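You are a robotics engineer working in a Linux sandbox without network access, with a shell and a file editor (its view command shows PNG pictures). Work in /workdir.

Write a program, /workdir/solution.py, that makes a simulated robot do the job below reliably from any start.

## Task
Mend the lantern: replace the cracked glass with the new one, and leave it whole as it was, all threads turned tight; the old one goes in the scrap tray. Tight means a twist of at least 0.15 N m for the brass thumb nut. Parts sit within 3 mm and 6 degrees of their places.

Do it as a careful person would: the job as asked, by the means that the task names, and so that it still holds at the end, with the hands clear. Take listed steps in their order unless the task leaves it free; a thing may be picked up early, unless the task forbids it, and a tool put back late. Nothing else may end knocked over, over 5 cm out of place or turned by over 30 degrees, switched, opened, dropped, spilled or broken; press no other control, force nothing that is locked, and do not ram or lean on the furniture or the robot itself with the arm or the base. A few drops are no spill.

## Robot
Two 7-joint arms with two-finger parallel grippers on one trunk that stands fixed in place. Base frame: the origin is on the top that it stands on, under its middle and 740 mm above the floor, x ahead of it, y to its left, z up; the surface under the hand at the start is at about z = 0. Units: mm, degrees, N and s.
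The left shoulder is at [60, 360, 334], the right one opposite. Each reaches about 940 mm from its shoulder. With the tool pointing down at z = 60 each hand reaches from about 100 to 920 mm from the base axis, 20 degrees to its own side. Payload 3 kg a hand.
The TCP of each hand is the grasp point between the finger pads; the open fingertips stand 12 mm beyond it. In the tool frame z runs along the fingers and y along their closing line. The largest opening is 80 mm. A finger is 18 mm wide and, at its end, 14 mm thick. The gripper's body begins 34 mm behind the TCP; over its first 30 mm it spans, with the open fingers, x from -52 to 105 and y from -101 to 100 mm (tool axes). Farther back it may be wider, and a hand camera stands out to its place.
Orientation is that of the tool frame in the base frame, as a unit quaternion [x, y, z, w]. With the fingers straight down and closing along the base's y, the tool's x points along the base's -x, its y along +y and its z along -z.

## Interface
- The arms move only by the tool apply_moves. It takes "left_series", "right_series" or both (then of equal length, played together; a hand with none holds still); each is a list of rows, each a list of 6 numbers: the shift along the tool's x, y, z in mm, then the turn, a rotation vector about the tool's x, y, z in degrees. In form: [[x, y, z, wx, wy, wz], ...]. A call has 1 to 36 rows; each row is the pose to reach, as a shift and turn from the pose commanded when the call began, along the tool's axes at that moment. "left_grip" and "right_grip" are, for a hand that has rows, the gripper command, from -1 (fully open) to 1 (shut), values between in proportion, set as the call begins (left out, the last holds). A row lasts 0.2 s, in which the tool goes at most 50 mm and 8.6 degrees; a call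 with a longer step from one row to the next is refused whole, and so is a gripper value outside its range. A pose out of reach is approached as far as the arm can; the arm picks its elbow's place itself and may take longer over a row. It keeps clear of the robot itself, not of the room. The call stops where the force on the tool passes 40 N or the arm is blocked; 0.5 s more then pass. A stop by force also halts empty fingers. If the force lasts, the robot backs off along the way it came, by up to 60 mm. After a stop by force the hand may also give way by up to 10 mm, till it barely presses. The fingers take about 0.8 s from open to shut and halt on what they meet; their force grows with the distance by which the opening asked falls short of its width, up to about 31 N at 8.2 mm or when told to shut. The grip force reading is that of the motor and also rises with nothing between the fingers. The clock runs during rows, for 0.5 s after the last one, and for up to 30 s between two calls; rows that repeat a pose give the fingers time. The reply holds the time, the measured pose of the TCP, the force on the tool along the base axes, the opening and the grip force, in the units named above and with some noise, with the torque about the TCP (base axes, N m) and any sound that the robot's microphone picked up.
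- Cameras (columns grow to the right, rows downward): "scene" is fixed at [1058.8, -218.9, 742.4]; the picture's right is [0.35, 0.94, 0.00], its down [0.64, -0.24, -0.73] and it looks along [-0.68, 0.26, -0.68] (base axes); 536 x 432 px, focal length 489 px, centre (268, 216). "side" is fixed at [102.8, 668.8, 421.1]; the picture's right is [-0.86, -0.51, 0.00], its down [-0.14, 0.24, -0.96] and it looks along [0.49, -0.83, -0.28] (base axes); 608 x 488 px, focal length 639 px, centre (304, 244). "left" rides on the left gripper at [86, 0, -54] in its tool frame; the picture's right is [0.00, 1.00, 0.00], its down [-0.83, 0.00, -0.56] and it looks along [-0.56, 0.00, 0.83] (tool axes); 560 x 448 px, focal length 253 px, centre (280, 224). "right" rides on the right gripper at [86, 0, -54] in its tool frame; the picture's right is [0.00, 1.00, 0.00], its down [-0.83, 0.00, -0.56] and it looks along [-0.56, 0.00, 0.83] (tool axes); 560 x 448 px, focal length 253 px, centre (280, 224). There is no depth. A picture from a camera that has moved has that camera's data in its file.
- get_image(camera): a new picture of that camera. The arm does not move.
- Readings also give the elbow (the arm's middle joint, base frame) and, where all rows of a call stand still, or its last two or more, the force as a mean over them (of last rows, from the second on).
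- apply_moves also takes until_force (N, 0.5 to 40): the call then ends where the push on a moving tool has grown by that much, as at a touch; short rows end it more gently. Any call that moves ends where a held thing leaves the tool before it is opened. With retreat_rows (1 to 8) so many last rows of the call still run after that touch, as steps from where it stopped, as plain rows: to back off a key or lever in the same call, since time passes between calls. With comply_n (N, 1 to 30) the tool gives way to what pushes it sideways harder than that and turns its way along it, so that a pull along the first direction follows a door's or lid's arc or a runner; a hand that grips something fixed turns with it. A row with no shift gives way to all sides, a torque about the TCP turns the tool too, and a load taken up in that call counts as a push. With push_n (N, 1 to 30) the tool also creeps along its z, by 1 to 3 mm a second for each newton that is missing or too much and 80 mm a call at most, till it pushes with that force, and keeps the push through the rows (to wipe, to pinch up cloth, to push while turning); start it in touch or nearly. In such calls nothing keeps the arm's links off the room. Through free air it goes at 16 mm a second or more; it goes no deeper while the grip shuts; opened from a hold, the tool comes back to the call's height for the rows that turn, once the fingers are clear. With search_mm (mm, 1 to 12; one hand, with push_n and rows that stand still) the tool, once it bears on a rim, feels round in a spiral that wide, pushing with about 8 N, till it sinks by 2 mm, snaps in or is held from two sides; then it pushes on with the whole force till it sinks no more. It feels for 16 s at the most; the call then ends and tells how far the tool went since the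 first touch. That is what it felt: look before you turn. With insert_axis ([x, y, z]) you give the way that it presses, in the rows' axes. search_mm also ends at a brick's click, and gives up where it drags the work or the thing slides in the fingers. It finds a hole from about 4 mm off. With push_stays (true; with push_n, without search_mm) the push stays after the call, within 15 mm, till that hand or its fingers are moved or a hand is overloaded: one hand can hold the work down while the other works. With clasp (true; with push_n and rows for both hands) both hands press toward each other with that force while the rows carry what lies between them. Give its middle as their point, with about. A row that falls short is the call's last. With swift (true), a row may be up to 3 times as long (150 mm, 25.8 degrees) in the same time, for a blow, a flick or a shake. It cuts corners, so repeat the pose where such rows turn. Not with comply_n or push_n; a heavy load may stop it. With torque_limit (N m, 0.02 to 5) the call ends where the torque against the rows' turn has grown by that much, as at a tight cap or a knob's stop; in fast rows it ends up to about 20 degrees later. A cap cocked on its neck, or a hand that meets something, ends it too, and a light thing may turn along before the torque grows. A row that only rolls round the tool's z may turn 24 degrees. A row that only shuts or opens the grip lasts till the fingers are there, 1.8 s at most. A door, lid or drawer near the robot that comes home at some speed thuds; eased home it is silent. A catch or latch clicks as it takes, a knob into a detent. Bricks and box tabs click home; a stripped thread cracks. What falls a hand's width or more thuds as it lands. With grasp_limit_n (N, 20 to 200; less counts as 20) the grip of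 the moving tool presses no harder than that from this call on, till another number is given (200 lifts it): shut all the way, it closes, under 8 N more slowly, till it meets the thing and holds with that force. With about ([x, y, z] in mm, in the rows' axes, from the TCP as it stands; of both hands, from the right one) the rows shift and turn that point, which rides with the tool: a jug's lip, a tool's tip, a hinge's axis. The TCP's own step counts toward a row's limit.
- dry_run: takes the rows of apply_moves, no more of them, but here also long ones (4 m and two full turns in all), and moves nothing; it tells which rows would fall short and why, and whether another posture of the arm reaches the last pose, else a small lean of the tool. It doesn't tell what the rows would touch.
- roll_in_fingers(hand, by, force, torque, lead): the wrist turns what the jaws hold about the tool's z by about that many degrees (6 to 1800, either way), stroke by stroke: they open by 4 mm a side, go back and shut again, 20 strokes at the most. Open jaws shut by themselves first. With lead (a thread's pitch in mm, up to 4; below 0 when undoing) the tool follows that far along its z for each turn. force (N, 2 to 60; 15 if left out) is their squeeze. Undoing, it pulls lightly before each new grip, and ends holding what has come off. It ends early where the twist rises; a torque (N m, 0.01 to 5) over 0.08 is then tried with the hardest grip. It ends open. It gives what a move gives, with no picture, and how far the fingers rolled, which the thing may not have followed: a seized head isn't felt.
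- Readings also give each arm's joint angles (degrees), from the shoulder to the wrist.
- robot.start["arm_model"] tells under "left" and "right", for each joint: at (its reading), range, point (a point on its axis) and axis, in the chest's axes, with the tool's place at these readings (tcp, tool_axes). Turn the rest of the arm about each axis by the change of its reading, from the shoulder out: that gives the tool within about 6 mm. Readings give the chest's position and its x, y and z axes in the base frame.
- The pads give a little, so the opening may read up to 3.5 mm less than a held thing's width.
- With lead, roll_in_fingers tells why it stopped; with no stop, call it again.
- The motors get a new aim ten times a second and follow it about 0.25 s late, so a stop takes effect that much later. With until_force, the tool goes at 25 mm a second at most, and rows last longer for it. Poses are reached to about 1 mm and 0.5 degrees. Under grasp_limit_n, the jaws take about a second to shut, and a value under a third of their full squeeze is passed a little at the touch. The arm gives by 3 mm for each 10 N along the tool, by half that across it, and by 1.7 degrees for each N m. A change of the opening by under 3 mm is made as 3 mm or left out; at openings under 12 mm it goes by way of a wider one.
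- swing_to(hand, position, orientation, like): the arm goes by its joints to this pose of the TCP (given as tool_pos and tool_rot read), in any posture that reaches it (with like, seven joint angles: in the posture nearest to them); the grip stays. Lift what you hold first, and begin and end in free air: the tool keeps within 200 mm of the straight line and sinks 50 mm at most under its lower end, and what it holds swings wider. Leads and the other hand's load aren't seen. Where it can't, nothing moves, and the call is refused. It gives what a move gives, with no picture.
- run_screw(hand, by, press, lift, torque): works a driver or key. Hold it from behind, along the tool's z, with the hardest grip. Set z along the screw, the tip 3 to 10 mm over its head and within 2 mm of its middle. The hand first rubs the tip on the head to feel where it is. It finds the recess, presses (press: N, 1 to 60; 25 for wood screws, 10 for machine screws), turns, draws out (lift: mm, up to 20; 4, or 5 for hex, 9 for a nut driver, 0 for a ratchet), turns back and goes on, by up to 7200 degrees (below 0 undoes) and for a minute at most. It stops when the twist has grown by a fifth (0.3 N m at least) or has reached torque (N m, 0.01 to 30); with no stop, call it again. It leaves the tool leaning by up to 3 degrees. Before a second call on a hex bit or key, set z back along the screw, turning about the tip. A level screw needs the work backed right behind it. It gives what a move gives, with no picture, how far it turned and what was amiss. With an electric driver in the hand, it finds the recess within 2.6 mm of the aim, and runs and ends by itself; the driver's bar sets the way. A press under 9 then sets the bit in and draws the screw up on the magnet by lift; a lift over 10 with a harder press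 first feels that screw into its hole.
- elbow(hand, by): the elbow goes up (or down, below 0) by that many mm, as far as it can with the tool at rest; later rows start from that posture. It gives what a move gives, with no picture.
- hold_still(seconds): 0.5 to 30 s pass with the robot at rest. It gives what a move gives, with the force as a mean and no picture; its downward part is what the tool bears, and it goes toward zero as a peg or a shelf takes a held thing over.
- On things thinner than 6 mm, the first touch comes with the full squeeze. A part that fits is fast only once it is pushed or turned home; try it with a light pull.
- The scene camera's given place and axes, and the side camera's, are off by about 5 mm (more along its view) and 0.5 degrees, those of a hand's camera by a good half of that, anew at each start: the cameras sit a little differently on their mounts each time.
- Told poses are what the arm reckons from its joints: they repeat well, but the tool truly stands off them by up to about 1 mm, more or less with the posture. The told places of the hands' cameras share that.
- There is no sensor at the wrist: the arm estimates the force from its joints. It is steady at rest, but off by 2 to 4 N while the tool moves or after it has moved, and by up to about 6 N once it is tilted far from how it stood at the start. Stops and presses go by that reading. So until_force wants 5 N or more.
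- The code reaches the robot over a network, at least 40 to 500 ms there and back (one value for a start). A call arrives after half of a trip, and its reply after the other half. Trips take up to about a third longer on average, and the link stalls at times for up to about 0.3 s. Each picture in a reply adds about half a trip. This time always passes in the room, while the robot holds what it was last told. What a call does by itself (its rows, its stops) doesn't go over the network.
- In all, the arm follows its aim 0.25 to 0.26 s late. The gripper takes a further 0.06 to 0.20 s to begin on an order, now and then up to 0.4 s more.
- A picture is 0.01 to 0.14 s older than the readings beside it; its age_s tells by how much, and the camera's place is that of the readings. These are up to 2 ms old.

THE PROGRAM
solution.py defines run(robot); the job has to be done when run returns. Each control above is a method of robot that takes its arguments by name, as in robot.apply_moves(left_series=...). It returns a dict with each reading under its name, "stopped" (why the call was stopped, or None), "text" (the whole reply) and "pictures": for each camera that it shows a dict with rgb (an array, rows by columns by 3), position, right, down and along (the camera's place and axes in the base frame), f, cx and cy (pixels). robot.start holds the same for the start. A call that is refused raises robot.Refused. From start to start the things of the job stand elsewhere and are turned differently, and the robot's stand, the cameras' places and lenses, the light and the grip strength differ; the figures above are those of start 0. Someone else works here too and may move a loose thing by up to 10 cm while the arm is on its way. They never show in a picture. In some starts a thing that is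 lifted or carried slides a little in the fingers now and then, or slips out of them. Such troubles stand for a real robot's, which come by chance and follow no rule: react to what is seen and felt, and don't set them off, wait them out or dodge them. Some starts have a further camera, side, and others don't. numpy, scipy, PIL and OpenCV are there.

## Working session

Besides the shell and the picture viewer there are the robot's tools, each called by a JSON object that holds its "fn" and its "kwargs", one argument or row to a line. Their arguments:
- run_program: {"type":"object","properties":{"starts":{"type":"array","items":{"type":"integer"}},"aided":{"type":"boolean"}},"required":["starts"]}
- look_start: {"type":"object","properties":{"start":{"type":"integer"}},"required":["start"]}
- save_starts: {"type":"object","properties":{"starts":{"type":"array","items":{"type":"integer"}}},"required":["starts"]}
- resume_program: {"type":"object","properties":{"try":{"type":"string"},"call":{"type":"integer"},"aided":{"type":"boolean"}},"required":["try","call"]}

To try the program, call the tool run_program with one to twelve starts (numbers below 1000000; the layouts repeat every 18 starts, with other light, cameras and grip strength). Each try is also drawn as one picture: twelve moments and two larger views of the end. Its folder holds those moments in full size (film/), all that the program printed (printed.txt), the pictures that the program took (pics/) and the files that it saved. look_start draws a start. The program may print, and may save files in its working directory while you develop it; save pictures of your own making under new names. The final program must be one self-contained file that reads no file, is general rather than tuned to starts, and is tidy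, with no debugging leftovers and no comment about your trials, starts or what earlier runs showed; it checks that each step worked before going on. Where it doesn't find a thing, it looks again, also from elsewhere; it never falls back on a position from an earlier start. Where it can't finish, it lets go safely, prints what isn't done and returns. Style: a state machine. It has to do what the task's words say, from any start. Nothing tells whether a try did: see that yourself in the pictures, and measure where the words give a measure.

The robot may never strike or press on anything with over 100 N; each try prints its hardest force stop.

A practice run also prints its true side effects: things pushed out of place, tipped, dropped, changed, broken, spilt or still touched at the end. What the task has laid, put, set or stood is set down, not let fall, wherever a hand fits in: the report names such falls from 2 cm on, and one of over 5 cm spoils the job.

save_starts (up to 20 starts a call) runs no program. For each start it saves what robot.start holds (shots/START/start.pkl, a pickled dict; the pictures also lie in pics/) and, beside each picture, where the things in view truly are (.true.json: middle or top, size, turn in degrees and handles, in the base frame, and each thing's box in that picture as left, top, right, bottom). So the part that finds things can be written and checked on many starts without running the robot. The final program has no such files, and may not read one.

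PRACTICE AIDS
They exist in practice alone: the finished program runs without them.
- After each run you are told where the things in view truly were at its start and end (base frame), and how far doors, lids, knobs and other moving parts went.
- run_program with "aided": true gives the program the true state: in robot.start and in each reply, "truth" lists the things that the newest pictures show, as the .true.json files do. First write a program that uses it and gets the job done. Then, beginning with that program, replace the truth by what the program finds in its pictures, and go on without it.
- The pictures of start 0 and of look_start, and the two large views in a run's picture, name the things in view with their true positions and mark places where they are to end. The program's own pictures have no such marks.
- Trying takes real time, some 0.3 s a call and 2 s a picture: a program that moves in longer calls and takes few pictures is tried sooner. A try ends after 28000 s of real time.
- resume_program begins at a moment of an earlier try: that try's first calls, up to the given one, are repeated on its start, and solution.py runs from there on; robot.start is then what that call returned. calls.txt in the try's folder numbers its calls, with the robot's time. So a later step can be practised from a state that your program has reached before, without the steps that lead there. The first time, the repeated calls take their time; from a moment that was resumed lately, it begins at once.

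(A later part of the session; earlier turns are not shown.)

View /tmp/o.png

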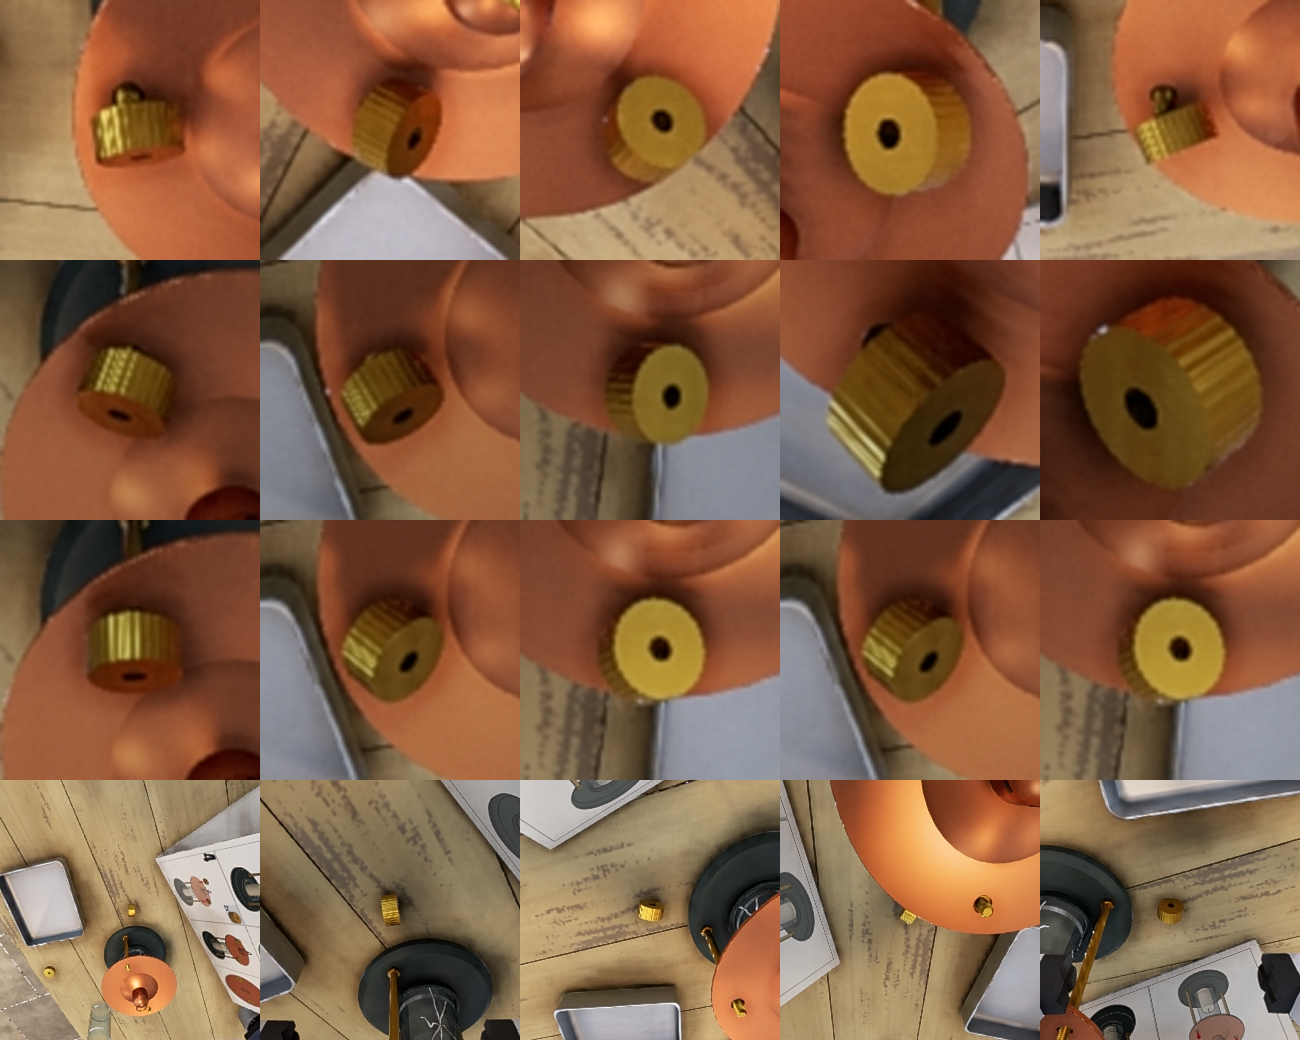

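```bash
cd /workdir; ls; ls dev; wc -l dev/p*.py; cat dev/build.py
```

```text
dev
pics
runs
shots
solution.py
start0
v
ba.py
build.py
cov.py
cov2.py
e1.py
e10.py
e2.py
e3.py
e4.py
e5.py
e6.py
e7.py
e8.py
e9.py
e9lib.py
ed.py
f.sh
faces.py
geo.py
lg.py
lint.py
mont.py
mp.py
nn.py
nuthist.py
p0_head.py
p1_view.py
p2_find.py
p3_arm.py
p4_place.py
p5_job.py
p9_dev.py
sh.py
slips.py
sn.py
t1.py
t2.py
t3.py
t4.py
vw.py
x1.py
x2.py
x3.py
x4.py
x5.py
x6.py
xlib.py
   130 dev/p0_head.py
   308 dev/p1_view.py
   249 dev/p2_find.py
   316 dev/p3_arm.py
   435 dev/p4_place.py
   646 dev/p5_job.py
   126 dev/p9_dev.py
  2210 total
"""build.py final | dev [stop=STATE] [resume=TRY:CALL] [exp=file]"""
import sys,glob,pickle
src=''.join(open(f).read() for f in sorted(glob.glob('/workdir/dev/p[0-8]_*.py')))
if sys.argv[1]!='final':
    o=dict(a.split('=') for a in sys.argv[2:]); R=None
    if 'resume' in o:
        t,c=o['resume'].split(':'); R=(int(c),pickle.load(open(f'/workdir/runs/{t}/snaps.pkl','rb'))[int(c)])
    src+=open('/workdir/dev/p9_dev.py').read()+f"\nSTOP_AT={o.get('stop')!r}\nRESUME={R!r}\nDROP={o.get('drop',0)}\nMAXDROPS={o.get('maxdrops',2)}\nDROPWHAT={o.get('what','.')!r}\n"+(open(o['exp']).read() if 'exp' in o else '')
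compile(src,'s','exec'); open('/workdir/solution.py','w').write(src); print(len(src.split('\n')),'lines')
```

```bash
cd /workdir; cat dev/p0_head.py dev/p1_view.py
```

```text
"""Mend the lantern: nuts off, roof off, old glass to the tray, new glass in, roof on, nuts tight.

Lengths are in mm and angles in degrees, in the base frame unless said otherwise.  The "yaw" of a
hand that points down is the direction in which its camera looks.
"""
import copy
import re
from collections import Counter, namedtuple
from contextlib import suppress
from enum import Enum
from itertools import product

import cv2
import numpy as np
from scipy import ndimage
from scipy.spatial.transform import Rotation

# The parts.  A part's own frame has its origin in the middle of its underside.
FOOT_R, FOOT_EDGE, FOOT_H = 70.8, 10.0, 18.0
SEAT_R, SEAT_TOP, CANDLE_R, CANDLE_TOP = 33.0, 26.0, 18.0, 76.0
ROD_OFFSET, ROD_R, COLLAR_R, COLLAR_TOP, THREAD_TOP, ROD_TOP = 55.0, 3.0, 7.8, 128.0, 137.0, 142.0
ROOF_R, ROOF_T, ROOF_HOLE_R, CHIMNEY_R, CHIMNEY_TOP, ROOF_H = 70.8, 3.0, 4.1, 14.0, 47.0, 65.0
NUT_R, NUT_H, NUT_HOLE_R, COUNTERSINK_R = 12.6, 12.0, 3.1, 4.0
NUT_SEAT = COLLAR_TOP + ROOF_T
GLASS_R, GLASS_BORE_R, GLASS_H, GLASS_BANDS = 28.0, 24.3, 110.0, ((15.0, 20.0), (91.4, 96.4))
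TRAY_SIZE, TRAY_FLOOR, TRAY_H = (150.0, 130.0), 4.0, 35.0
LEAFLET_SIZE, RIB_OFFSET, RIB_BACK = (420.0, 148.0, 265.0), 126.0, 33.0
MAST = ((0.0, 0.0, 20.0), (-140.0, 0.0, 750.0), 45.0)

UP = np.array([0.0, 0.0, 1.0])


# ---------------------------------------------------------------------------------- geometry

def wrap(angle):
    return (angle + 180.0) % 360.0 - 180.0


def heading(angle):
    """Level unit vector(s) at the given angle(s)."""
    a = np.radians(angle)
    return np.stack([np.cos(a), np.sin(a), np.zeros_like(a)], -1)


def bearing(vector):
    return np.degrees(np.arctan2(vector[..., 1], vector[..., 0]))


def length(vector):
    return np.linalg.norm(vector, axis=-1)


def unit(vector):
    return vector / np.maximum(length(vector), 1e-9)[..., None]


def dot(first, second):
    return (first * second).sum(-1, keepdims=True)


def at_height(point, z):
    return np.array([point[0], point[1], z], float)


def turn(rotation_vector):
    return Rotation.from_rotvec(rotation_vector, degrees=True).as_matrix()


def ring(radius, z, count, centre=(0.0, 0.0)):
    return at_height(centre, z) + radius * heading(np.arange(count) * 360.0 / count)


def grid(centre, reach, step):
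    """Points of a level square grid about a centre."""
    ticks = np.arange(-reach, reach + step / 2, step)
    x, y = np.meshgrid(ticks + centre[0], ticks + centre[1], indexing="ij")
    return np.stack([x.ravel(), y.ravel(), np.zeros(x.size)], -1)


class Pose:
    """A place and an orientation."""

    def __init__(self, place, axes=None):
        self.place = np.array(place, float)
        self.axes = np.eye(3) if axes is None else np.array(axes, float)

    @staticmethod
    def upright(place, yaw=0.0):
        return Pose(place, turn(yaw * UP))

    @staticmethod
    def tipped(place, axis):
        """The pose whose z is tipped over onto an axis."""
        return Pose(place, turn(np.degrees(np.arccos(np.clip(axis[2], -1, 1))) * unit(np.cross(UP, axis))))

    @staticmethod
    def downward(place, yaw, lean=0.0):
        """The pose of a hand that points down.  A lean over 0 raises its camera."""
        return Pose(place, turn(yaw * UP) @ np.diag([-1.0, 1.0, -1.0]) @ turn((0, lean, 0)))

    def __call__(self, points):
        return np.asarray(points) @ self.axes.T + self.place

    def __mul__(self, other):
        return Pose(self(other.place), self.axes @ other.axes)

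    def inverse(self):
        return Pose(-self.place @ self.axes, self.axes.T)

    def shifted(self, by):
        return Pose(self.place + by, self.axes)

    def raised(self, by):
        return self.shifted(by * UP)

    def backed(self, by):
        return self.shifted(-by * self.axes[:, 2])

    def turned(self, rotation_vector):
        """Turned about its own axes."""
        return Pose(self.place, self.axes @ turn(rotation_vector))

    @property
    def yaw(self):
        return float(bearing(self.axes[:, 1]) - 90.0)

    @property
    def tilt(self):
        return float(np.degrees(np.arccos(np.clip(self.axes[2, 2], -1, 1))))


# ---------------------------------------------------------------------------------- pictures

# Mixes of red, green and blue that are high on a material and low on what lies round it.
CHANNELS = {"brass": (0, 1, -1), "copper": (1, -1, 0), "not copper": (-1, 1, 0), "iron": (-1, 0, 0.5),
            "dark": (-0.5, -0.5, 0), "frost": (-0.5, 0, 1)}


def log_colour(rgb):
    """Redness, yellowness and brightness, as logarithms."""
    logs = np.log(cv2.GaussianBlur(rgb, (0, 0), 0.7) + 8.0)
    return np.dstack([logs[..., 0] - logs[..., 1], logs[..., 1] - logs[..., 2], logs.mean(-1)])


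def wood_colour(colours):
    """The commonest yellowish one of some colours: the table's, under a camera's cast."""
    counts, reds, yellows = np.histogram2d(colours[:, 0], colours[:, 1], (40, 30), ((-0.1, 0.3), (0.2, 0.5)))
    i, j = np.unravel_index(ndimage.gaussian_filter(counts, 1.5).argmax(), counts.shape)
    near = length(colours[:, :2] - [reds[i], yellows[j]]) < 0.04
    return np.median(colours[near], axis=0) if near.any() else np.array([0.13, 0.3, 5.0])


class Camera:
    """What is learnt about a camera: the error of its told mount, and the table's colour in it."""

    def __init__(self):
        self.mount = np.zeros(6)
        self.wood = None
        self.calibrated = False


class View:
    """A picture, with what hides things in it: the robot's limbs (two ends and a radius each), the hand
    that carries the camera, and that hand's load (clouds of points)."""
    FAR = 10000.0

    def __init__(self, picture, camera, limbs=(), tool=None, opening=0.0, load=()):
        self.rgb = picture["rgb"].astype(np.float32)
        axes = np.array([picture["right"], picture["down"], picture["along"]]).T
        self.told = Pose(picture["position"], Rotation.from_matrix(axes).as_matrix())
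        self.focal = picture["f"]
        self.centre = np.array([picture["cx"], picture["cy"]]) - 0.5
        self.camera, self.limbs, self.tool, self.opening, self.load = camera, limbs, tool, opening, load
        self.maps = {}

    def showing_load(self):
        view = copy.copy(self)
        view.load, view.maps = (), {name: values for name, values in self.maps.items() if name not in ("open", "range")}
        return view

    def eye(self, mount=None):
        mount = self.camera.mount if mount is None else mount
        return self.told * Pose(mount[:3], turn(mount[3:]))

    def project(self, points, mount=None):
        seen = self.eye(mount).inverse()(points)
        return seen[..., :2] / np.maximum(seen[..., 2:], 1e-3) * self.focal + self.centre

    def map(self, name):
        if name not in self.maps:
            self.maps[name] = np.ascontiguousarray(self.make_map(name), np.float32)
        return self.maps[name]

    def make_map(self, name):
        if name in CHANNELS:
            return cv2.GaussianBlur(self.rgb @ np.float32(CHANNELS[name]), (0, 0), 0.6)
        if name == "colour":
            colours = log_colour(self.rgb)
            return colours - (wood_colour(colours.reshape(-1, 3)) if self.camera.wood is None else self.camera.wood)
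        if name == "range":
            return self.free_range()
        if name == "open":
            return self.map("range") >= self.FAR
        red, yellow, bright = np.moveaxis(self.map("colour"), -1, 0)
        if name == "is wood":
            return (abs(red - 0.01) < 0.08) & (abs(yellow - 0.03) < 0.1) & (bright > -0.9)
        if name == "is copper":
            return (red > 0.11) & (yellow < red + 0.15) & (yellow > -0.15)
        if name == "is smoky":
            return (bright < -0.5) & (red < 0.03)
        if name == "is brass":
            return (yellow > 0.3) & (yellow > red + 0.2)
        if name == "is dark":
            return (bright < -0.45) & (red < 0.0) & (yellow < -0.1)
        if name == "is grey":
            return (yellow < -0.19) & (red < 0.02)
        if name == "is paper":
            return (yellow < -0.17) & (red < 0.02) & (bright > -0.3)
        if name == "streak":
            blue = np.log(self.map("frost").clip(-20) + 80.0)
            hat = cv2.morphologyEx(blue, cv2.MORPH_TOPHAT, cv2.getStructuringElement(cv2.MORPH_ELLIPSE, (9, 9)))
            return cv2.GaussianBlur(np.clip(hat / 0.25, 0.0, 1.0), (0, 0), 1.2)
        raise KeyError(name)

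    def free_range(self):
        """For each pixel: how far from the eye things can be without the robot hiding them."""
        ball, eye = np.r_[ring(1.0, 0.0, 8), ring(0.7, 0.7, 6), ring(0.7, -0.7, 6)], self.eye()
        limbs = [(np.linspace(start, end, 6)[:, None] + radius * ball).reshape(-1, 3) for start, end, radius in self.limbs]
        bodies = [(length(points - eye.place).min(), points) for points in limbs] + [(0.0, points) for points in self.load]
        if self.tool is not None:
            gap, slack = self.opening / 2, 0.5 if self.camera.calibrated else 6.0
            boxes = [((-9, 9), (side * gap, side * (gap + 14)), (-10, 12)) for side in (-1, 1)]
            boxes += [((-11, 11), (side * (gap + 4), side * (gap + 30)), (-45, -10)) for side in (-1, 1)]
            boxes += [((-30, 22), (-100, 100), (-50, -36))]
            for box in boxes:
                spans = [(min(span) - slack, max(span) + slack) for span in box]
                bodies.append((0.0, self.tool(np.stack(np.meshgrid(*spans), -1).reshape(-1, 3))))
        ranges = np.full(self.rgb.shape[:2], self.FAR, np.float32)
        for distance, points in sorted(bodies, key=lambda body: -body[0]):
            points = points[eye.inverse()(points)[:, 2] > 10.0]
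            if len(points):
                cv2.fillConvexPoly(ranges, cv2.convexHull(self.project(points).astype(np.int32)), float(distance))
        return cv2.erode(np.pad(ranges[2:-2, 2:-2], 2), None)

    def read(self, name, pixels, method=cv2.INTER_LINEAR):
        """A map's values at pixels (an array of any shape by 2); zero outside the picture."""
        count = int(np.prod(pixels.shape[:-1]))
        flat = np.zeros((-(-count // 1024) * 1024, 2), np.float32)
        flat[:count] = pixels.reshape(-1, 2).clip(-99, 9999)
        values = cv2.remap(self.map(name), flat.reshape(-1, 1024, 2), None, method)
        return values.ravel()[:count].reshape(pixels.shape[:-1])


def learn_wood(views, place):
    """Takes the table's colour from round a place on it, in views of one camera.  Farther off, the floor may pass for it."""
    colours = []
    for view in views:
        pixels = view.project(grid(place, 160.0, 5.0))
        columns, rows = pixels[view.read("open", pixels) > 0.99].astype(int).T
        colours.append(log_colour(view.rgb)[rows, columns])
        view.maps = {}
    if sum(map(len, colours)) > 500:
        views[0].camera.wood = wood_colour(np.concatenate(colours))


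def share(views, name, points):
    """For each row of points: the mean of a map over those in sight, and what part of them is in sight."""
    total = sightings = 0.0
    for view in views:
        pixels = view.project(points)
        in_sight = view.read("open", pixels)
        total = total + view.read(name, pixels) * in_sight
        sightings = sightings + in_sight
    seen = np.minimum(sightings, 1.0).mean(-1)
    return (total / np.maximum(sightings, 1.0)).mean(-1) / np.maximum(seen, 0.4), seen


# ---------------------------------------------------------------------------------- fitting outlines

# An edge belongs to an upright cylinder: its outline round both ends ("rim") or its two sides
# ("wall"), with the channel higher inside; or a stripe of any colour round its wall ("band") or on
# its top ("lip").  A solid hides what lies behind it.  A shape is taken as seen when, in each
# channel, the share of the edges in sight that match is enough; its last edge must be in sight.
Edge = namedtuple("Edge", "kind channel x radius bottom top count")
Solid = namedtuple("Solid", "x radius bottom top")
Shape = namedtuple("Shape", "edges solids enough")
Matches = namedtuple("Matches", "points pixels normals found slack channels")
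Fit = namedtuple("Fit", "pose support good")

NUT = Shape([Edge("rim", "change", 0, NUT_R, 0, NUT_H, 32), Edge("rim", "change", 0, NUT_R, NUT_H, NUT_H, 48),
             Edge("rim", "dark", 0, NUT_HOLE_R, NUT_H, NUT_H, 16)], [], 0.68)
NUT_UNDERSIDE = NUT._replace(edges=NUT.edges[:2] + [NUT.edges[2]._replace(radius=COUNTERSINK_R)])
ROD_TIP = Shape([Edge("wall", "brass", 0, ROD_R, NUT_SEAT + 2, ROD_TOP - 3, 24)], [], 0.6)
ROOF = Shape([Edge("rim", "copper", 0, ROOF_R, 0, ROOF_T, 90)]
             + [Edge("rim", "not copper", x, ROOF_HOLE_R, ROOF_T, ROOF_T, 20) for x in (-ROD_OFFSET, ROD_OFFSET)],
             [Solid(0, CHIMNEY_R + 1, 10, CHIMNEY_TOP), Solid(0, 9, CHIMNEY_TOP, ROOF_H), Solid(0, 24, 5, 10)], 0.4)
ROOF_RIM = Shape(ROOF.edges[:1], [], 0.5)
GLASS = Shape([Edge("band", "any", 0, GLASS_R, low, high, 48) for low, high in GLASS_BANDS]
              + [Edge("lip", "any", 0, GLASS_R, GLASS_H, GLASS_H, 48)], [], 0.42)


def lantern_shape(roof, nuts, glass):
    """The lantern with or without roof and glass.  nuts gives for each rod the height of its nut, or None."""
    edges, solids = [Edge("rim", "iron", 0, FOOT_R, 0, FOOT_EDGE, 72)], [Solid(0, CANDLE_R + 2, FOOT_H, CANDLE_TOP)]
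    if glass:
        solids.append(Solid(0, GLASS_R + 2, FOOT_H, COLLAR_TOP))
    if roof:
        solids += [Solid(s.x, s.radius, s.bottom + COLLAR_TOP, s.top + COLLAR_TOP) for s in ROOF.solids]
        solids.append(Solid(0, ROOF_R + 2, COLLAR_TOP, NUT_SEAT - 1))
    if nuts == [NUT_SEAT, NUT_SEAT]:
        edges.append(Edge("rim", "copper", 0, ROOF_R, COLLAR_TOP, NUT_SEAT, 60))
    for x, z in zip((ROD_OFFSET, -ROD_OFFSET), nuts):
        if z is not None:
            edges.append(Edge("rim", "brass", x, NUT_R, z + NUT_H, z + NUT_H, 40))
        elif roof:
            edges.append(ROD_TIP.edges[0]._replace(x=x))
        else:
            edges.append(Edge("rim", "brass", x, COLLAR_R, COLLAR_TOP, COLLAR_TOP, 40))
            solids.append(Solid(x, ROD_R + 0.5, COLLAR_TOP + 1, ROD_TOP))
    return Shape(edges, solids, 0.35 if roof else 0.27)


def outline(edge, eye):
    """Points of an edge as seen from an eye, with tangents and the way outward (a stripe's half width)."""
    centre, angles = np.array([edge.x, 0.0, 0.0]), np.arange(edge.count) * 360.0 / edge.count
    if edge.kind == "wall":
        graze = np.degrees(np.arccos(min(edge.radius / length((eye - centre)[:2]), 1.0)))
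        radial = heading(bearing(eye - centre) + graze * np.resize([1, -1], edge.count))
        heights = np.linspace(edge.bottom, edge.top, edge.count)[:, None] * UP
        return centre + edge.radius * radial + heights, np.tile(UP, (edge.count, 1)), radial
    radial = heading(angles)
    base, tangent = centre + edge.radius * radial, np.cross(UP, radial)
    if edge.kind == "rim":
        facing = ((eye - base) * radial).sum(-1) > 0
        return base + np.where(facing, edge.bottom, edge.top)[:, None] * UP, tangent, radial
    half = ((edge.top - edge.bottom) * UP + (edge.kind == "lip") * (GLASS_R - GLASS_BORE_R) * radial) / 2
    return base + edge.top * UP - half, tangent, half


def hidden(points, eye, solids):
    behind = np.zeros(len(points), bool)
    rise = eye[2] - points[:, 2]
    for solid in solids:
        for z in np.linspace(solid.bottom, solid.top, 6):
            part = (z - points[:, 2]) / np.where(abs(rise) < 1e-6, 1e-6, rise)
            crossing = points + part[:, None] * (eye - points)
            behind |= (part > 0) & (part < 1) & (np.hypot(crossing[:, 0] - solid.x, crossing[:, 1]) < solid.radius)
    return behind


def edge_strength(view, edge, places, normals, widths):
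    """How much an edge shows at places in a picture (points by steps by 2)."""
    def fall(name, at):
        return (view.read(name, at - 0.8 * normals[:, None], cv2.INTER_CUBIC)
                - view.read(name, at + 0.8 * normals[:, None], cv2.INTER_CUBIC))
    if edge.channel == "change":
        return length(np.stack([fall(name, places) for name in ("brass", "copper", "dark")], -1))
    if edge.channel != "any":
        return fall(edge.channel, places)
    half = (normals * np.maximum(widths, 1.2)[:, None])[:, None]
    first, second = (np.stack([fall(name, places + side * half) for name in ("dark", "frost")], -1) for side in (-1, 1))
    return (length(first - second) - 0.7 * length(first + second)) / 2


def find_edges(view, shape, pose, mount, reach):
    """Looks across the expected edges for the real ones."""
    eye = pose.inverse()(view.eye(mount).place)
    steps = np.arange(-reach - 0.5, reach + 0.51, 0.5)
    results = []
    for edge in shape.edges:
        points, tangent, outward = outline(edge, eye)
        pixels = view.project(pose(points), mount)
        along = view.project(pose(points + 0.1 * tangent), mount) - pixels
        normals = along[:, ::-1] * [1, -1] / np.maximum(length(along), 1e-9)[:, None]
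        out = ((view.project(pose(points + outward), mount) - pixels) * normals).sum(-1)
        normals *= np.sign(out)[:, None]
        keep = (view.read("range", pixels) > length(points - eye)) & ~hidden(points, eye, shape.solids)
        keep &= abs(out) > (0.6 if edge.channel == "any" else 0.1)
        if not keep.any():
            continue
        points, pixels, normals = points[keep], pixels[keep], normals[keep]
        strength = edge_strength(view, edge, pixels[:, None] + steps[:, None] * normals[:, None], normals, abs(out[keep]))
        peak = (strength[:, 1:-1] * np.exp(-0.5 * (steps[1:-1] / reach) ** 2)).argmax(-1) + 1
        before, top, after = (strength[np.arange(len(peak)), peak + k] for k in (-1, 0, 1))
        offset = steps[peak] + (0.25 * (before - after) / np.minimum(before - 2 * top + after, -1e-6)).clip(-0.5, 0.5)
        found = (top > 5.0) & (top >= 0.93 * np.maximum(before, after))
        slack = np.maximum(0.6 * view.focal / length(points - eye), 1.0)
        results.append((points, pixels + offset[:, None] * normals, normals, found, slack, [edge.channel] * len(found)))
    return Matches(*[np.concatenate(column) for column in zip(*results)]) if results else None


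def fit(views, shape, pose, freedom, reach=8.0, camera=None):
    """Moves a pose till the shape's edges lie on those in the views.

    freedom says how far the pose may be off: three shifts and three turns along the part's own axes.
    With a camera, its mount is fitted too.
    """
    spread = np.r_[freedom, [10.0] * 3 + [1.0] * 3 if camera else [0.0] * 6]
    free = np.flatnonzero(spread)
    values = np.r_[np.zeros(6), camera.mount if camera else np.zeros(6)]

    def unpack(v):
        return pose * Pose(v[:3], turn(v[3:6])), v[6:] if camera else None

    def misses(v, sights):
        moved, mount = unpack(v)
        return np.concatenate([((view.project(moved(m.points), mount) - m.pixels) * m.normals).sum(-1) for view, m in sights])

    for width in (reach, reach, max(reach / 2, 2.5), max(reach / 4, 2.5), 2.5):
        sights = [(view, find_edges(view, shape, *unpack(values), width)) for view in views]
        sights = [sight for sight in sights if sight[1]]
        if not sights:
            return Fit(pose, 0.0, False)
        found = np.concatenate([m.found for _, m in sights])
        for softness in (1.0, 0.6, 0.3, 0.2):
            miss = misses(values, sights)
            slopes = np.stack([(misses(values + 0.01 * np.eye(12)[k], sights) - miss) / 0.01 for k in free], -1)
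            weighted = slopes.T * (found / (1.0 + (miss / (softness * width)) ** 2))
            prior = 1.0 / spread[free] ** 2
            values[free] -= np.linalg.solve(weighted @ slopes + np.diag(prior), weighted @ miss + prior * values[free])
    match = found & (abs(misses(values, sights)) < np.concatenate([m.slack for _, m in sights]))
    channels = np.concatenate([m.channels for _, m in sights])
    support = min([match[channels == name].mean() for name in set(channels) if (channels == name).sum() >= 10], default=0.0)
    good = (support >= shape.enough and len(match) >= 0.2 * sum(edge.count for edge in shape.edges)
            and (channels == shape.edges[-1].channel).sum() >= 10)
    if camera and good:
        camera.mount, camera.calibrated = values[6:], True
    return Fit(unpack(values)[0], float(support), good)


def best_fit(views, shape, poses, freedom, reach=8.0):
    return max((fit(views, shape, pose, freedom, reach) for pose in poses), key=lambda result: (result.good, result.support))


STANDING = (20, 20, 0, 0, 0, 0)
STANDING_TURNED = (20, 20, 0, 0, 0, 20)
UPRIGHT = (10, 10, 10, 0, 0, 0)
ANYHOW = (10, 10, 10, 10, 10, 0)
```

```bash
cd /workdir; cat dev/p2_find.py
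```

```text
# ---------------------------------------------------------------------------------- finding things

WORK_CENTRE, WORK_REACH = np.array([350.0, 0.0, 0.0]), 700.0


def best_place(score, centre, reach, step, yaws=(0.0,), allowed=None):
    """The allowed upright pose with the highest score(places, yaw): on a grid, then on a finer one."""
    best = (0.0, at_height(centre, 0), 0.0)
    places, yaw_step = grid(centre, reach, step), (yaws[1] - yaws[0] if len(yaws) > 1 else 0.0)
    for _ in range(2):
        places = places[allowed(places)] if allowed else places
        for yaw in yaws if len(places) else ():
            values = score(places, yaw)
            if values.max() > best[0]:
                best = (float(values.max()), places[values.argmax()], float(yaw))
        places = grid(best[1], step, step / 4)
        yaws = np.unique(best[2] + yaw_step * np.linspace(-1, 1, 9))
    return Pose.upright(best[1], best[2]), best[0]


def toward_eye(view, places, radius, z, angles):
    """Points round each place, at the given angles from the side that faces the camera."""
    return places[:, None] + radius * heading(bearing(view.eye().place - places)[:, None] + angles) + z * UP


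def find_lantern(views, centre=WORK_CENTRE, reach=WORK_REACH):
    """The closed lantern: a copper disc of the roof's size with the dark foot showing beneath it."""
    def score(places, _):
        total = 0.0
        for view in views:
            inside = share([view], "is copper", places[:, None] + ring(58, NUT_SEAT, 20))[0]
            outside = share([view], "is copper", places[:, None] + ring(90, NUT_SEAT, 20))[0]
            foot = share([view], "is dark", toward_eye(view, places, 62, 12, np.linspace(-40, 40, 6)))[0]
            total = total + (inside - outside).clip(0) * (0.25 + 0.75 * foot)
        return total
    return best_place(score, centre, reach, 10.0)


def find_foot(views, centre, reach):
    """The lantern in any state, by its dark foot with the table round it."""
    def score(places, _):
        total = 0.0
        for view in views:
            side = np.linspace(-70, 70, 12)
            inside = share([view], "is dark", toward_eye(view, places, 64, 12, side))[0]
            outside = share([view], "is dark", toward_eye(view, places, 82, 0, side))[0]
            total = total + (inside - outside).clip(0)
        return total / len(views)
    return best_place(score, centre, reach, 6.0)


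def find_rod_line(views, place):
    """The yaw (of two opposite ones) at which both nuts show on the closed lantern."""
    yaws = np.arange(0.0, 180.0, 1.0)
    patch = np.concatenate([ring(radius, NUT_SEAT + NUT_H, 6) for radius in (3.5, 7.0)])
    values = sum(share(views, "is brass", at_height(place, 0) + side * ROD_OFFSET * heading(yaws)[:, None] + patch)[0]
                 for side in (-1, 1))
    return float(yaws[ndimage.gaussian_filter1d(values, 2.0, mode="wrap").argmax()])


def rectangle(half_x, half_y, z, count):
    """Points along the sides of a rectangle, short of its corners."""
    t, one = np.linspace(-0.8, 0.8, count), np.ones(count)
    sides = np.concatenate([np.c_[t, one], np.c_[t, -one], np.c_[one, t], np.c_[-one, t]])
    return np.c_[sides * [half_x, half_y], np.full(len(sides), z)]


def find_tray(views, centre, reach, allowed):
    """A grey rectangle of the tray's size with the table round it."""
    x, y = TRAY_SIZE[0] / 2, TRAY_SIZE[1] / 2
    inside = np.r_[rectangle(x - 9, y - 9, TRAY_H, 4), rectangle(x / 2, y / 2, 20, 2)]
    outside = np.r_[rectangle(x + 12, y + 12, TRAY_H, 4), rectangle(x + 12, y + 12, 0, 4)]

    def score(places, yaw):
        spin = Pose.upright(np.zeros(3), yaw)
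        grey, seen = share(views, "is grey", places[:, None] + spin(inside))
        return grey * share(views, "is wood", places[:, None] + spin(outside))[0] * seen
    return best_place(score, centre, reach, 14.0, np.arange(0.0, 180.0, 20.0), allowed)


def find_leaflet(views, lantern, table):
    """The leaning sheet, by its white border and the table before it but not under it.  It faces along its own -y."""
    width, depth, height = LEAFLET_SIZE

    def face(across, up):
        across, up = np.broadcast_arrays(across, up)
        return np.stack([across * width / 2, (up - 0.5) * depth, up * height], -1)

    along, rising = np.linspace(-0.9, 0.9, 8), np.linspace(0.1, 0.9, 5)
    inside = np.r_[face(along, 0.05), face(-0.93, rising), face(0.93, rising), face(along[::2], 0.5)]
    before = face(along, 0.0) - [0, 14, 0]
    beside = np.r_[face(-1.08, rising), face(1.08, rising)]
    under = rectangle(width / 2 - 12, depth / 2 - 12, 0, 8)

    def score(places, yaw):
        spin = Pose.upright(np.zeros(3), yaw)
        fronts = [view for view in views if (view.eye().place - lantern.place) @ spin([0, -height, depth]) > 0]
        faces_lantern = (lantern.place - places) @ spin.axes[:, 1] < -depth / 2 - FOOT_R
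        values = np.zeros(len(places))
        if fronts and faces_lantern.any():
            chosen = places[faces_lantern, None]
            white, seen = share(fronts, "is paper", chosen + spin(inside))
            values[faces_lantern] = ((white - 0.6 * share(fronts, "is paper", chosen + spin(beside))[0]).clip(0)
                                     * share(fronts, "is wood", chosen + spin(before))[0] * seen
                                     * (1 - table.bare(chosen + spin(under)).mean(-1)) ** 2)
        return values
    return best_place(score, lantern.place, 420.0, 12.0, np.arange(0.0, 360.0, 5.0))


# A loose part is found by a cylinder, its body.  score(view, middles, axes) tells how well guesses at the
# body's middle and axis fit a view, and how much of each is in sight.  tilts are those to try, 0 first.
Body = namedtuple("Body", "radius height score tilts step")


def silhouette(view, middles, axes, radius, height):
    """Points inside the outlines of cylinders, and points close round them."""
    angles, gap = np.radians(np.arange(15.0, 360.0, 30.0))[:, None], 3.0 + radius / 8
    rays = unit(middles - view.eye().place)
    across = unit(np.cross(rays, axes))
    outward = across * np.cos(angles) + np.cross(rays, across) * np.sin(angles)
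    along = dot(outward, axes)
    rim = height / 2 * (3 * along).clip(-1, 1) * axes + radius * unit(outward - along * axes)
    return (middles + np.concatenate([0.45 * rim, 0.85 * rim], 1),
            middles + np.concatenate([rim + gap / 2 * outward, rim + 2 * gap * outward], 1))


def metal_body(name, radius, height, tilts, step):
    """A body of one metal.  Paper round it speaks for a mere picture of it on the leaflet."""
    def score(view, middles, axes):
        inside, outside = silhouette(view, middles, axes, radius, height)
        value, seen = share([view], name, inside)
        return value - share([view], name, outside)[0] - 0.6 * share([view], "is paper", outside)[0], seen
    return Body(radius, height, score, tilts, step)


def pale_rings(view, middles, axes, rings):
    """A score for a glass by thin pale rings: each by its distance from the middle toward the eye, and its arc."""
    rays = unit(middles - view.eye().place)
    axes = -axes * np.sign(dot(rays, axes))
    near = -unit(rays - dot(rays, axes) * axes)
    on, beside = [], []
    for offset, radius, arc in rings:
        angles = np.radians(np.linspace(-arc, arc, 10))[:, None]
        radial = near * np.cos(angles) + np.cross(axes, near) * np.sin(angles)
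        on.append(middles + offset * axes + radius * radial)
        beside.append(middles + (offset - 9) * axes + (radius + 8) * radial)
    streak, seen = share([view], "streak", np.concatenate(on, 1))
    return streak - share([view], "streak", np.concatenate(beside, 1))[0], seen


def clear_glass(view, middles, axes):
    band = np.mean(GLASS_BANDS[1]) - GLASS_H / 2
    value, seen = pale_rings(view, middles, axes, ((-band, GLASS_R, 80), (band, GLASS_R, 80), (GLASS_H / 2, GLASS_R - 2, 160)))
    paper = share([view], "is paper", silhouette(view, middles, axes, GLASS_R, GLASS_H)[1][:, 12:])[0]
    return 1.8 * value * (1 - 0.8 * paper), seen


def smoky_glass(view, middles, axes):
    inside, outside = silhouette(view, middles, axes, GLASS_R, GLASS_H)
    value, seen = share([view], "is smoky", inside)
    lip = pale_rings(view, middles, axes, ((GLASS_H / 2, GLASS_R - 2, 160),))[0]
    return 0.8 * (value - share([view], "is smoky", outside)[0]) + 0.6 * lip, seen


NUT_BODY = metal_body("is brass", NUT_R, NUT_H, (0, 90), 6.0)
ROOF_BODY = metal_body("is copper", ROOF_R, ROOF_T, (0, 15, 42, 42, 42, 70), 12.0)
NEW_BODY = Body(GLASS_R, GLASS_H, clear_glass, (0, 30, 65, 90, 90, 90, 90), 5.0)
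OLD_BODY = Body(GLASS_R, GLASS_H, smoky_glass, (0, 30, 65, 90, 90, 90, 90), 9.0)


def find_body(views, body, places, supports, allowed, standing):
    """Likely poses of a body with their scores, the best first: guessed at the places, then improved step by step.

    supports are the heights of what it may lie on at each place; standing keeps it upright on the table.
    """
    def resting(axes):
        return body.radius * length(axes[..., :2]) + body.height / 2 * abs(axes[..., 2])

    def rate(middles, axes):
        sights = np.array([body.score(view, middles[:, None], axes[:, None]) for view in views])
        return (sights[:, 0] * sights[:, 1]).sum(0) / np.maximum(sights[:, 1].sum(0), 0.6 * len(views)) * allowed(middles)

    chance, guesses = np.random.default_rng(0), []
    for tilt in np.radians(body.tilts[:1] if standing else body.tilts):
        axes = np.sin(tilt) * heading(chance.uniform(0, 360, len(places))) + np.cos(tilt) * UP
        heights = resting(axes) + (not standing) * supports * chance.uniform(-1, 2, len(places)).clip(0, 1)
        middles = places + heights[:, None] * UP
        values = rate(middles, axes)
        guesses += [(middles[i], axes[i]) for i in np.argsort(-values)[:40 if standing else 14]]
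    middles, axes = np.swapaxes(guesses, 0, 1)
    for spread in (1.0, 0.7, 0.5, 0.35, 0.25, 0.15, 0.1):
        steps = chance.normal(0, spread, (2, len(middles), 24, 3)) * (np.arange(24) > 0)[:, None]
        axes = unit(axes[:, None] + (not standing) * 0.2 * steps[0])
        middles = middles[:, None] + body.step * steps[1] * (1, 1, not standing)
        middles[..., 2] = np.maximum(middles[..., 2], resting(axes))
        values = rate(middles.reshape(-1, 3), axes.reshape(-1, 3)).reshape(-1, 24)
        best = np.arange(len(values)), values.argmax(-1)
        middles, axes, values = middles[best], axes[best], values[best]
    found = []
    for i in np.argsort(-values):
        if all(length(middles[i] - pose(body.height / 2 * UP)) > body.radius for pose, _ in found):
            found.append((Pose.tipped(middles[i], axes[i] * np.sign(axes[i, 2])).backed(body.height / 2), float(values[i])))
    return found


def hole_radius(view, pose):
    """How wide the hole looks in the face that a nut has on top at a pose."""
    points = grid((0, 0), 7.0, 0.25)
    out, dark = length(points), view.read("dark", view.project(pose(points + NUT_H * UP)))
    face = np.median(dark[(out > 5) & (out < 7)])
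    return 5 * np.sqrt(np.mean(abs(dark - face)[out < 5] > (np.percentile(dark[out < 3], 80) - face) / 2))


class TableMap:
    """Where two views or more show bare table, and how far places are from its edge.  The robot's feet stand on it too."""
    REACH, STEP = 650.0, 5.0

    def __init__(self, views, centre, feet):
        self.centre, self.corner, self.feet, self.votes = centre, centre[:2] - self.REACH, feet, 0
        self.wood = self.to_edge = None
        self.add(views)

    def add(self, views):
        places = grid(self.centre, self.REACH, self.STEP)
        side = int(round(np.sqrt(len(places))))
        for view in views:
            self.votes += ndimage.uniform_filter(share([view], "is wood", places[:, None])[0].reshape(side, side), 5) > 0.55
        self.wood = ndimage.binary_opening(self.votes >= 2, iterations=3)
        labels, count = ndimage.label(self.wood)
        if count:
            self.wood = labels == np.bincount(labels[self.wood]).argmax()
        hull, cells = np.zeros((side, side), np.uint8), np.r_[np.argwhere(self.wood), self.cells(self.feet)]
        cv2.fillConvexPoly(hull, cv2.convexHull(cells[:, ::-1].astype(np.int32)), 1)
        self.to_edge = ndimage.distance_transform_edt(np.pad(hull, 1))[1:-1, 1:-1] * self.STEP

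    def cells(self, places):
        return np.round((np.asarray(places)[..., :2] - self.corner) / self.STEP).astype(int)

    def lookup(self, table, places):
        cells = self.cells(places).clip(0, len(table) - 1)
        return table[cells[..., 0], cells[..., 1]]

    def edge_distance(self, places):
        return self.lookup(self.to_edge, places)

    def bare(self, places):
        return self.lookup(self.wood, places)
```

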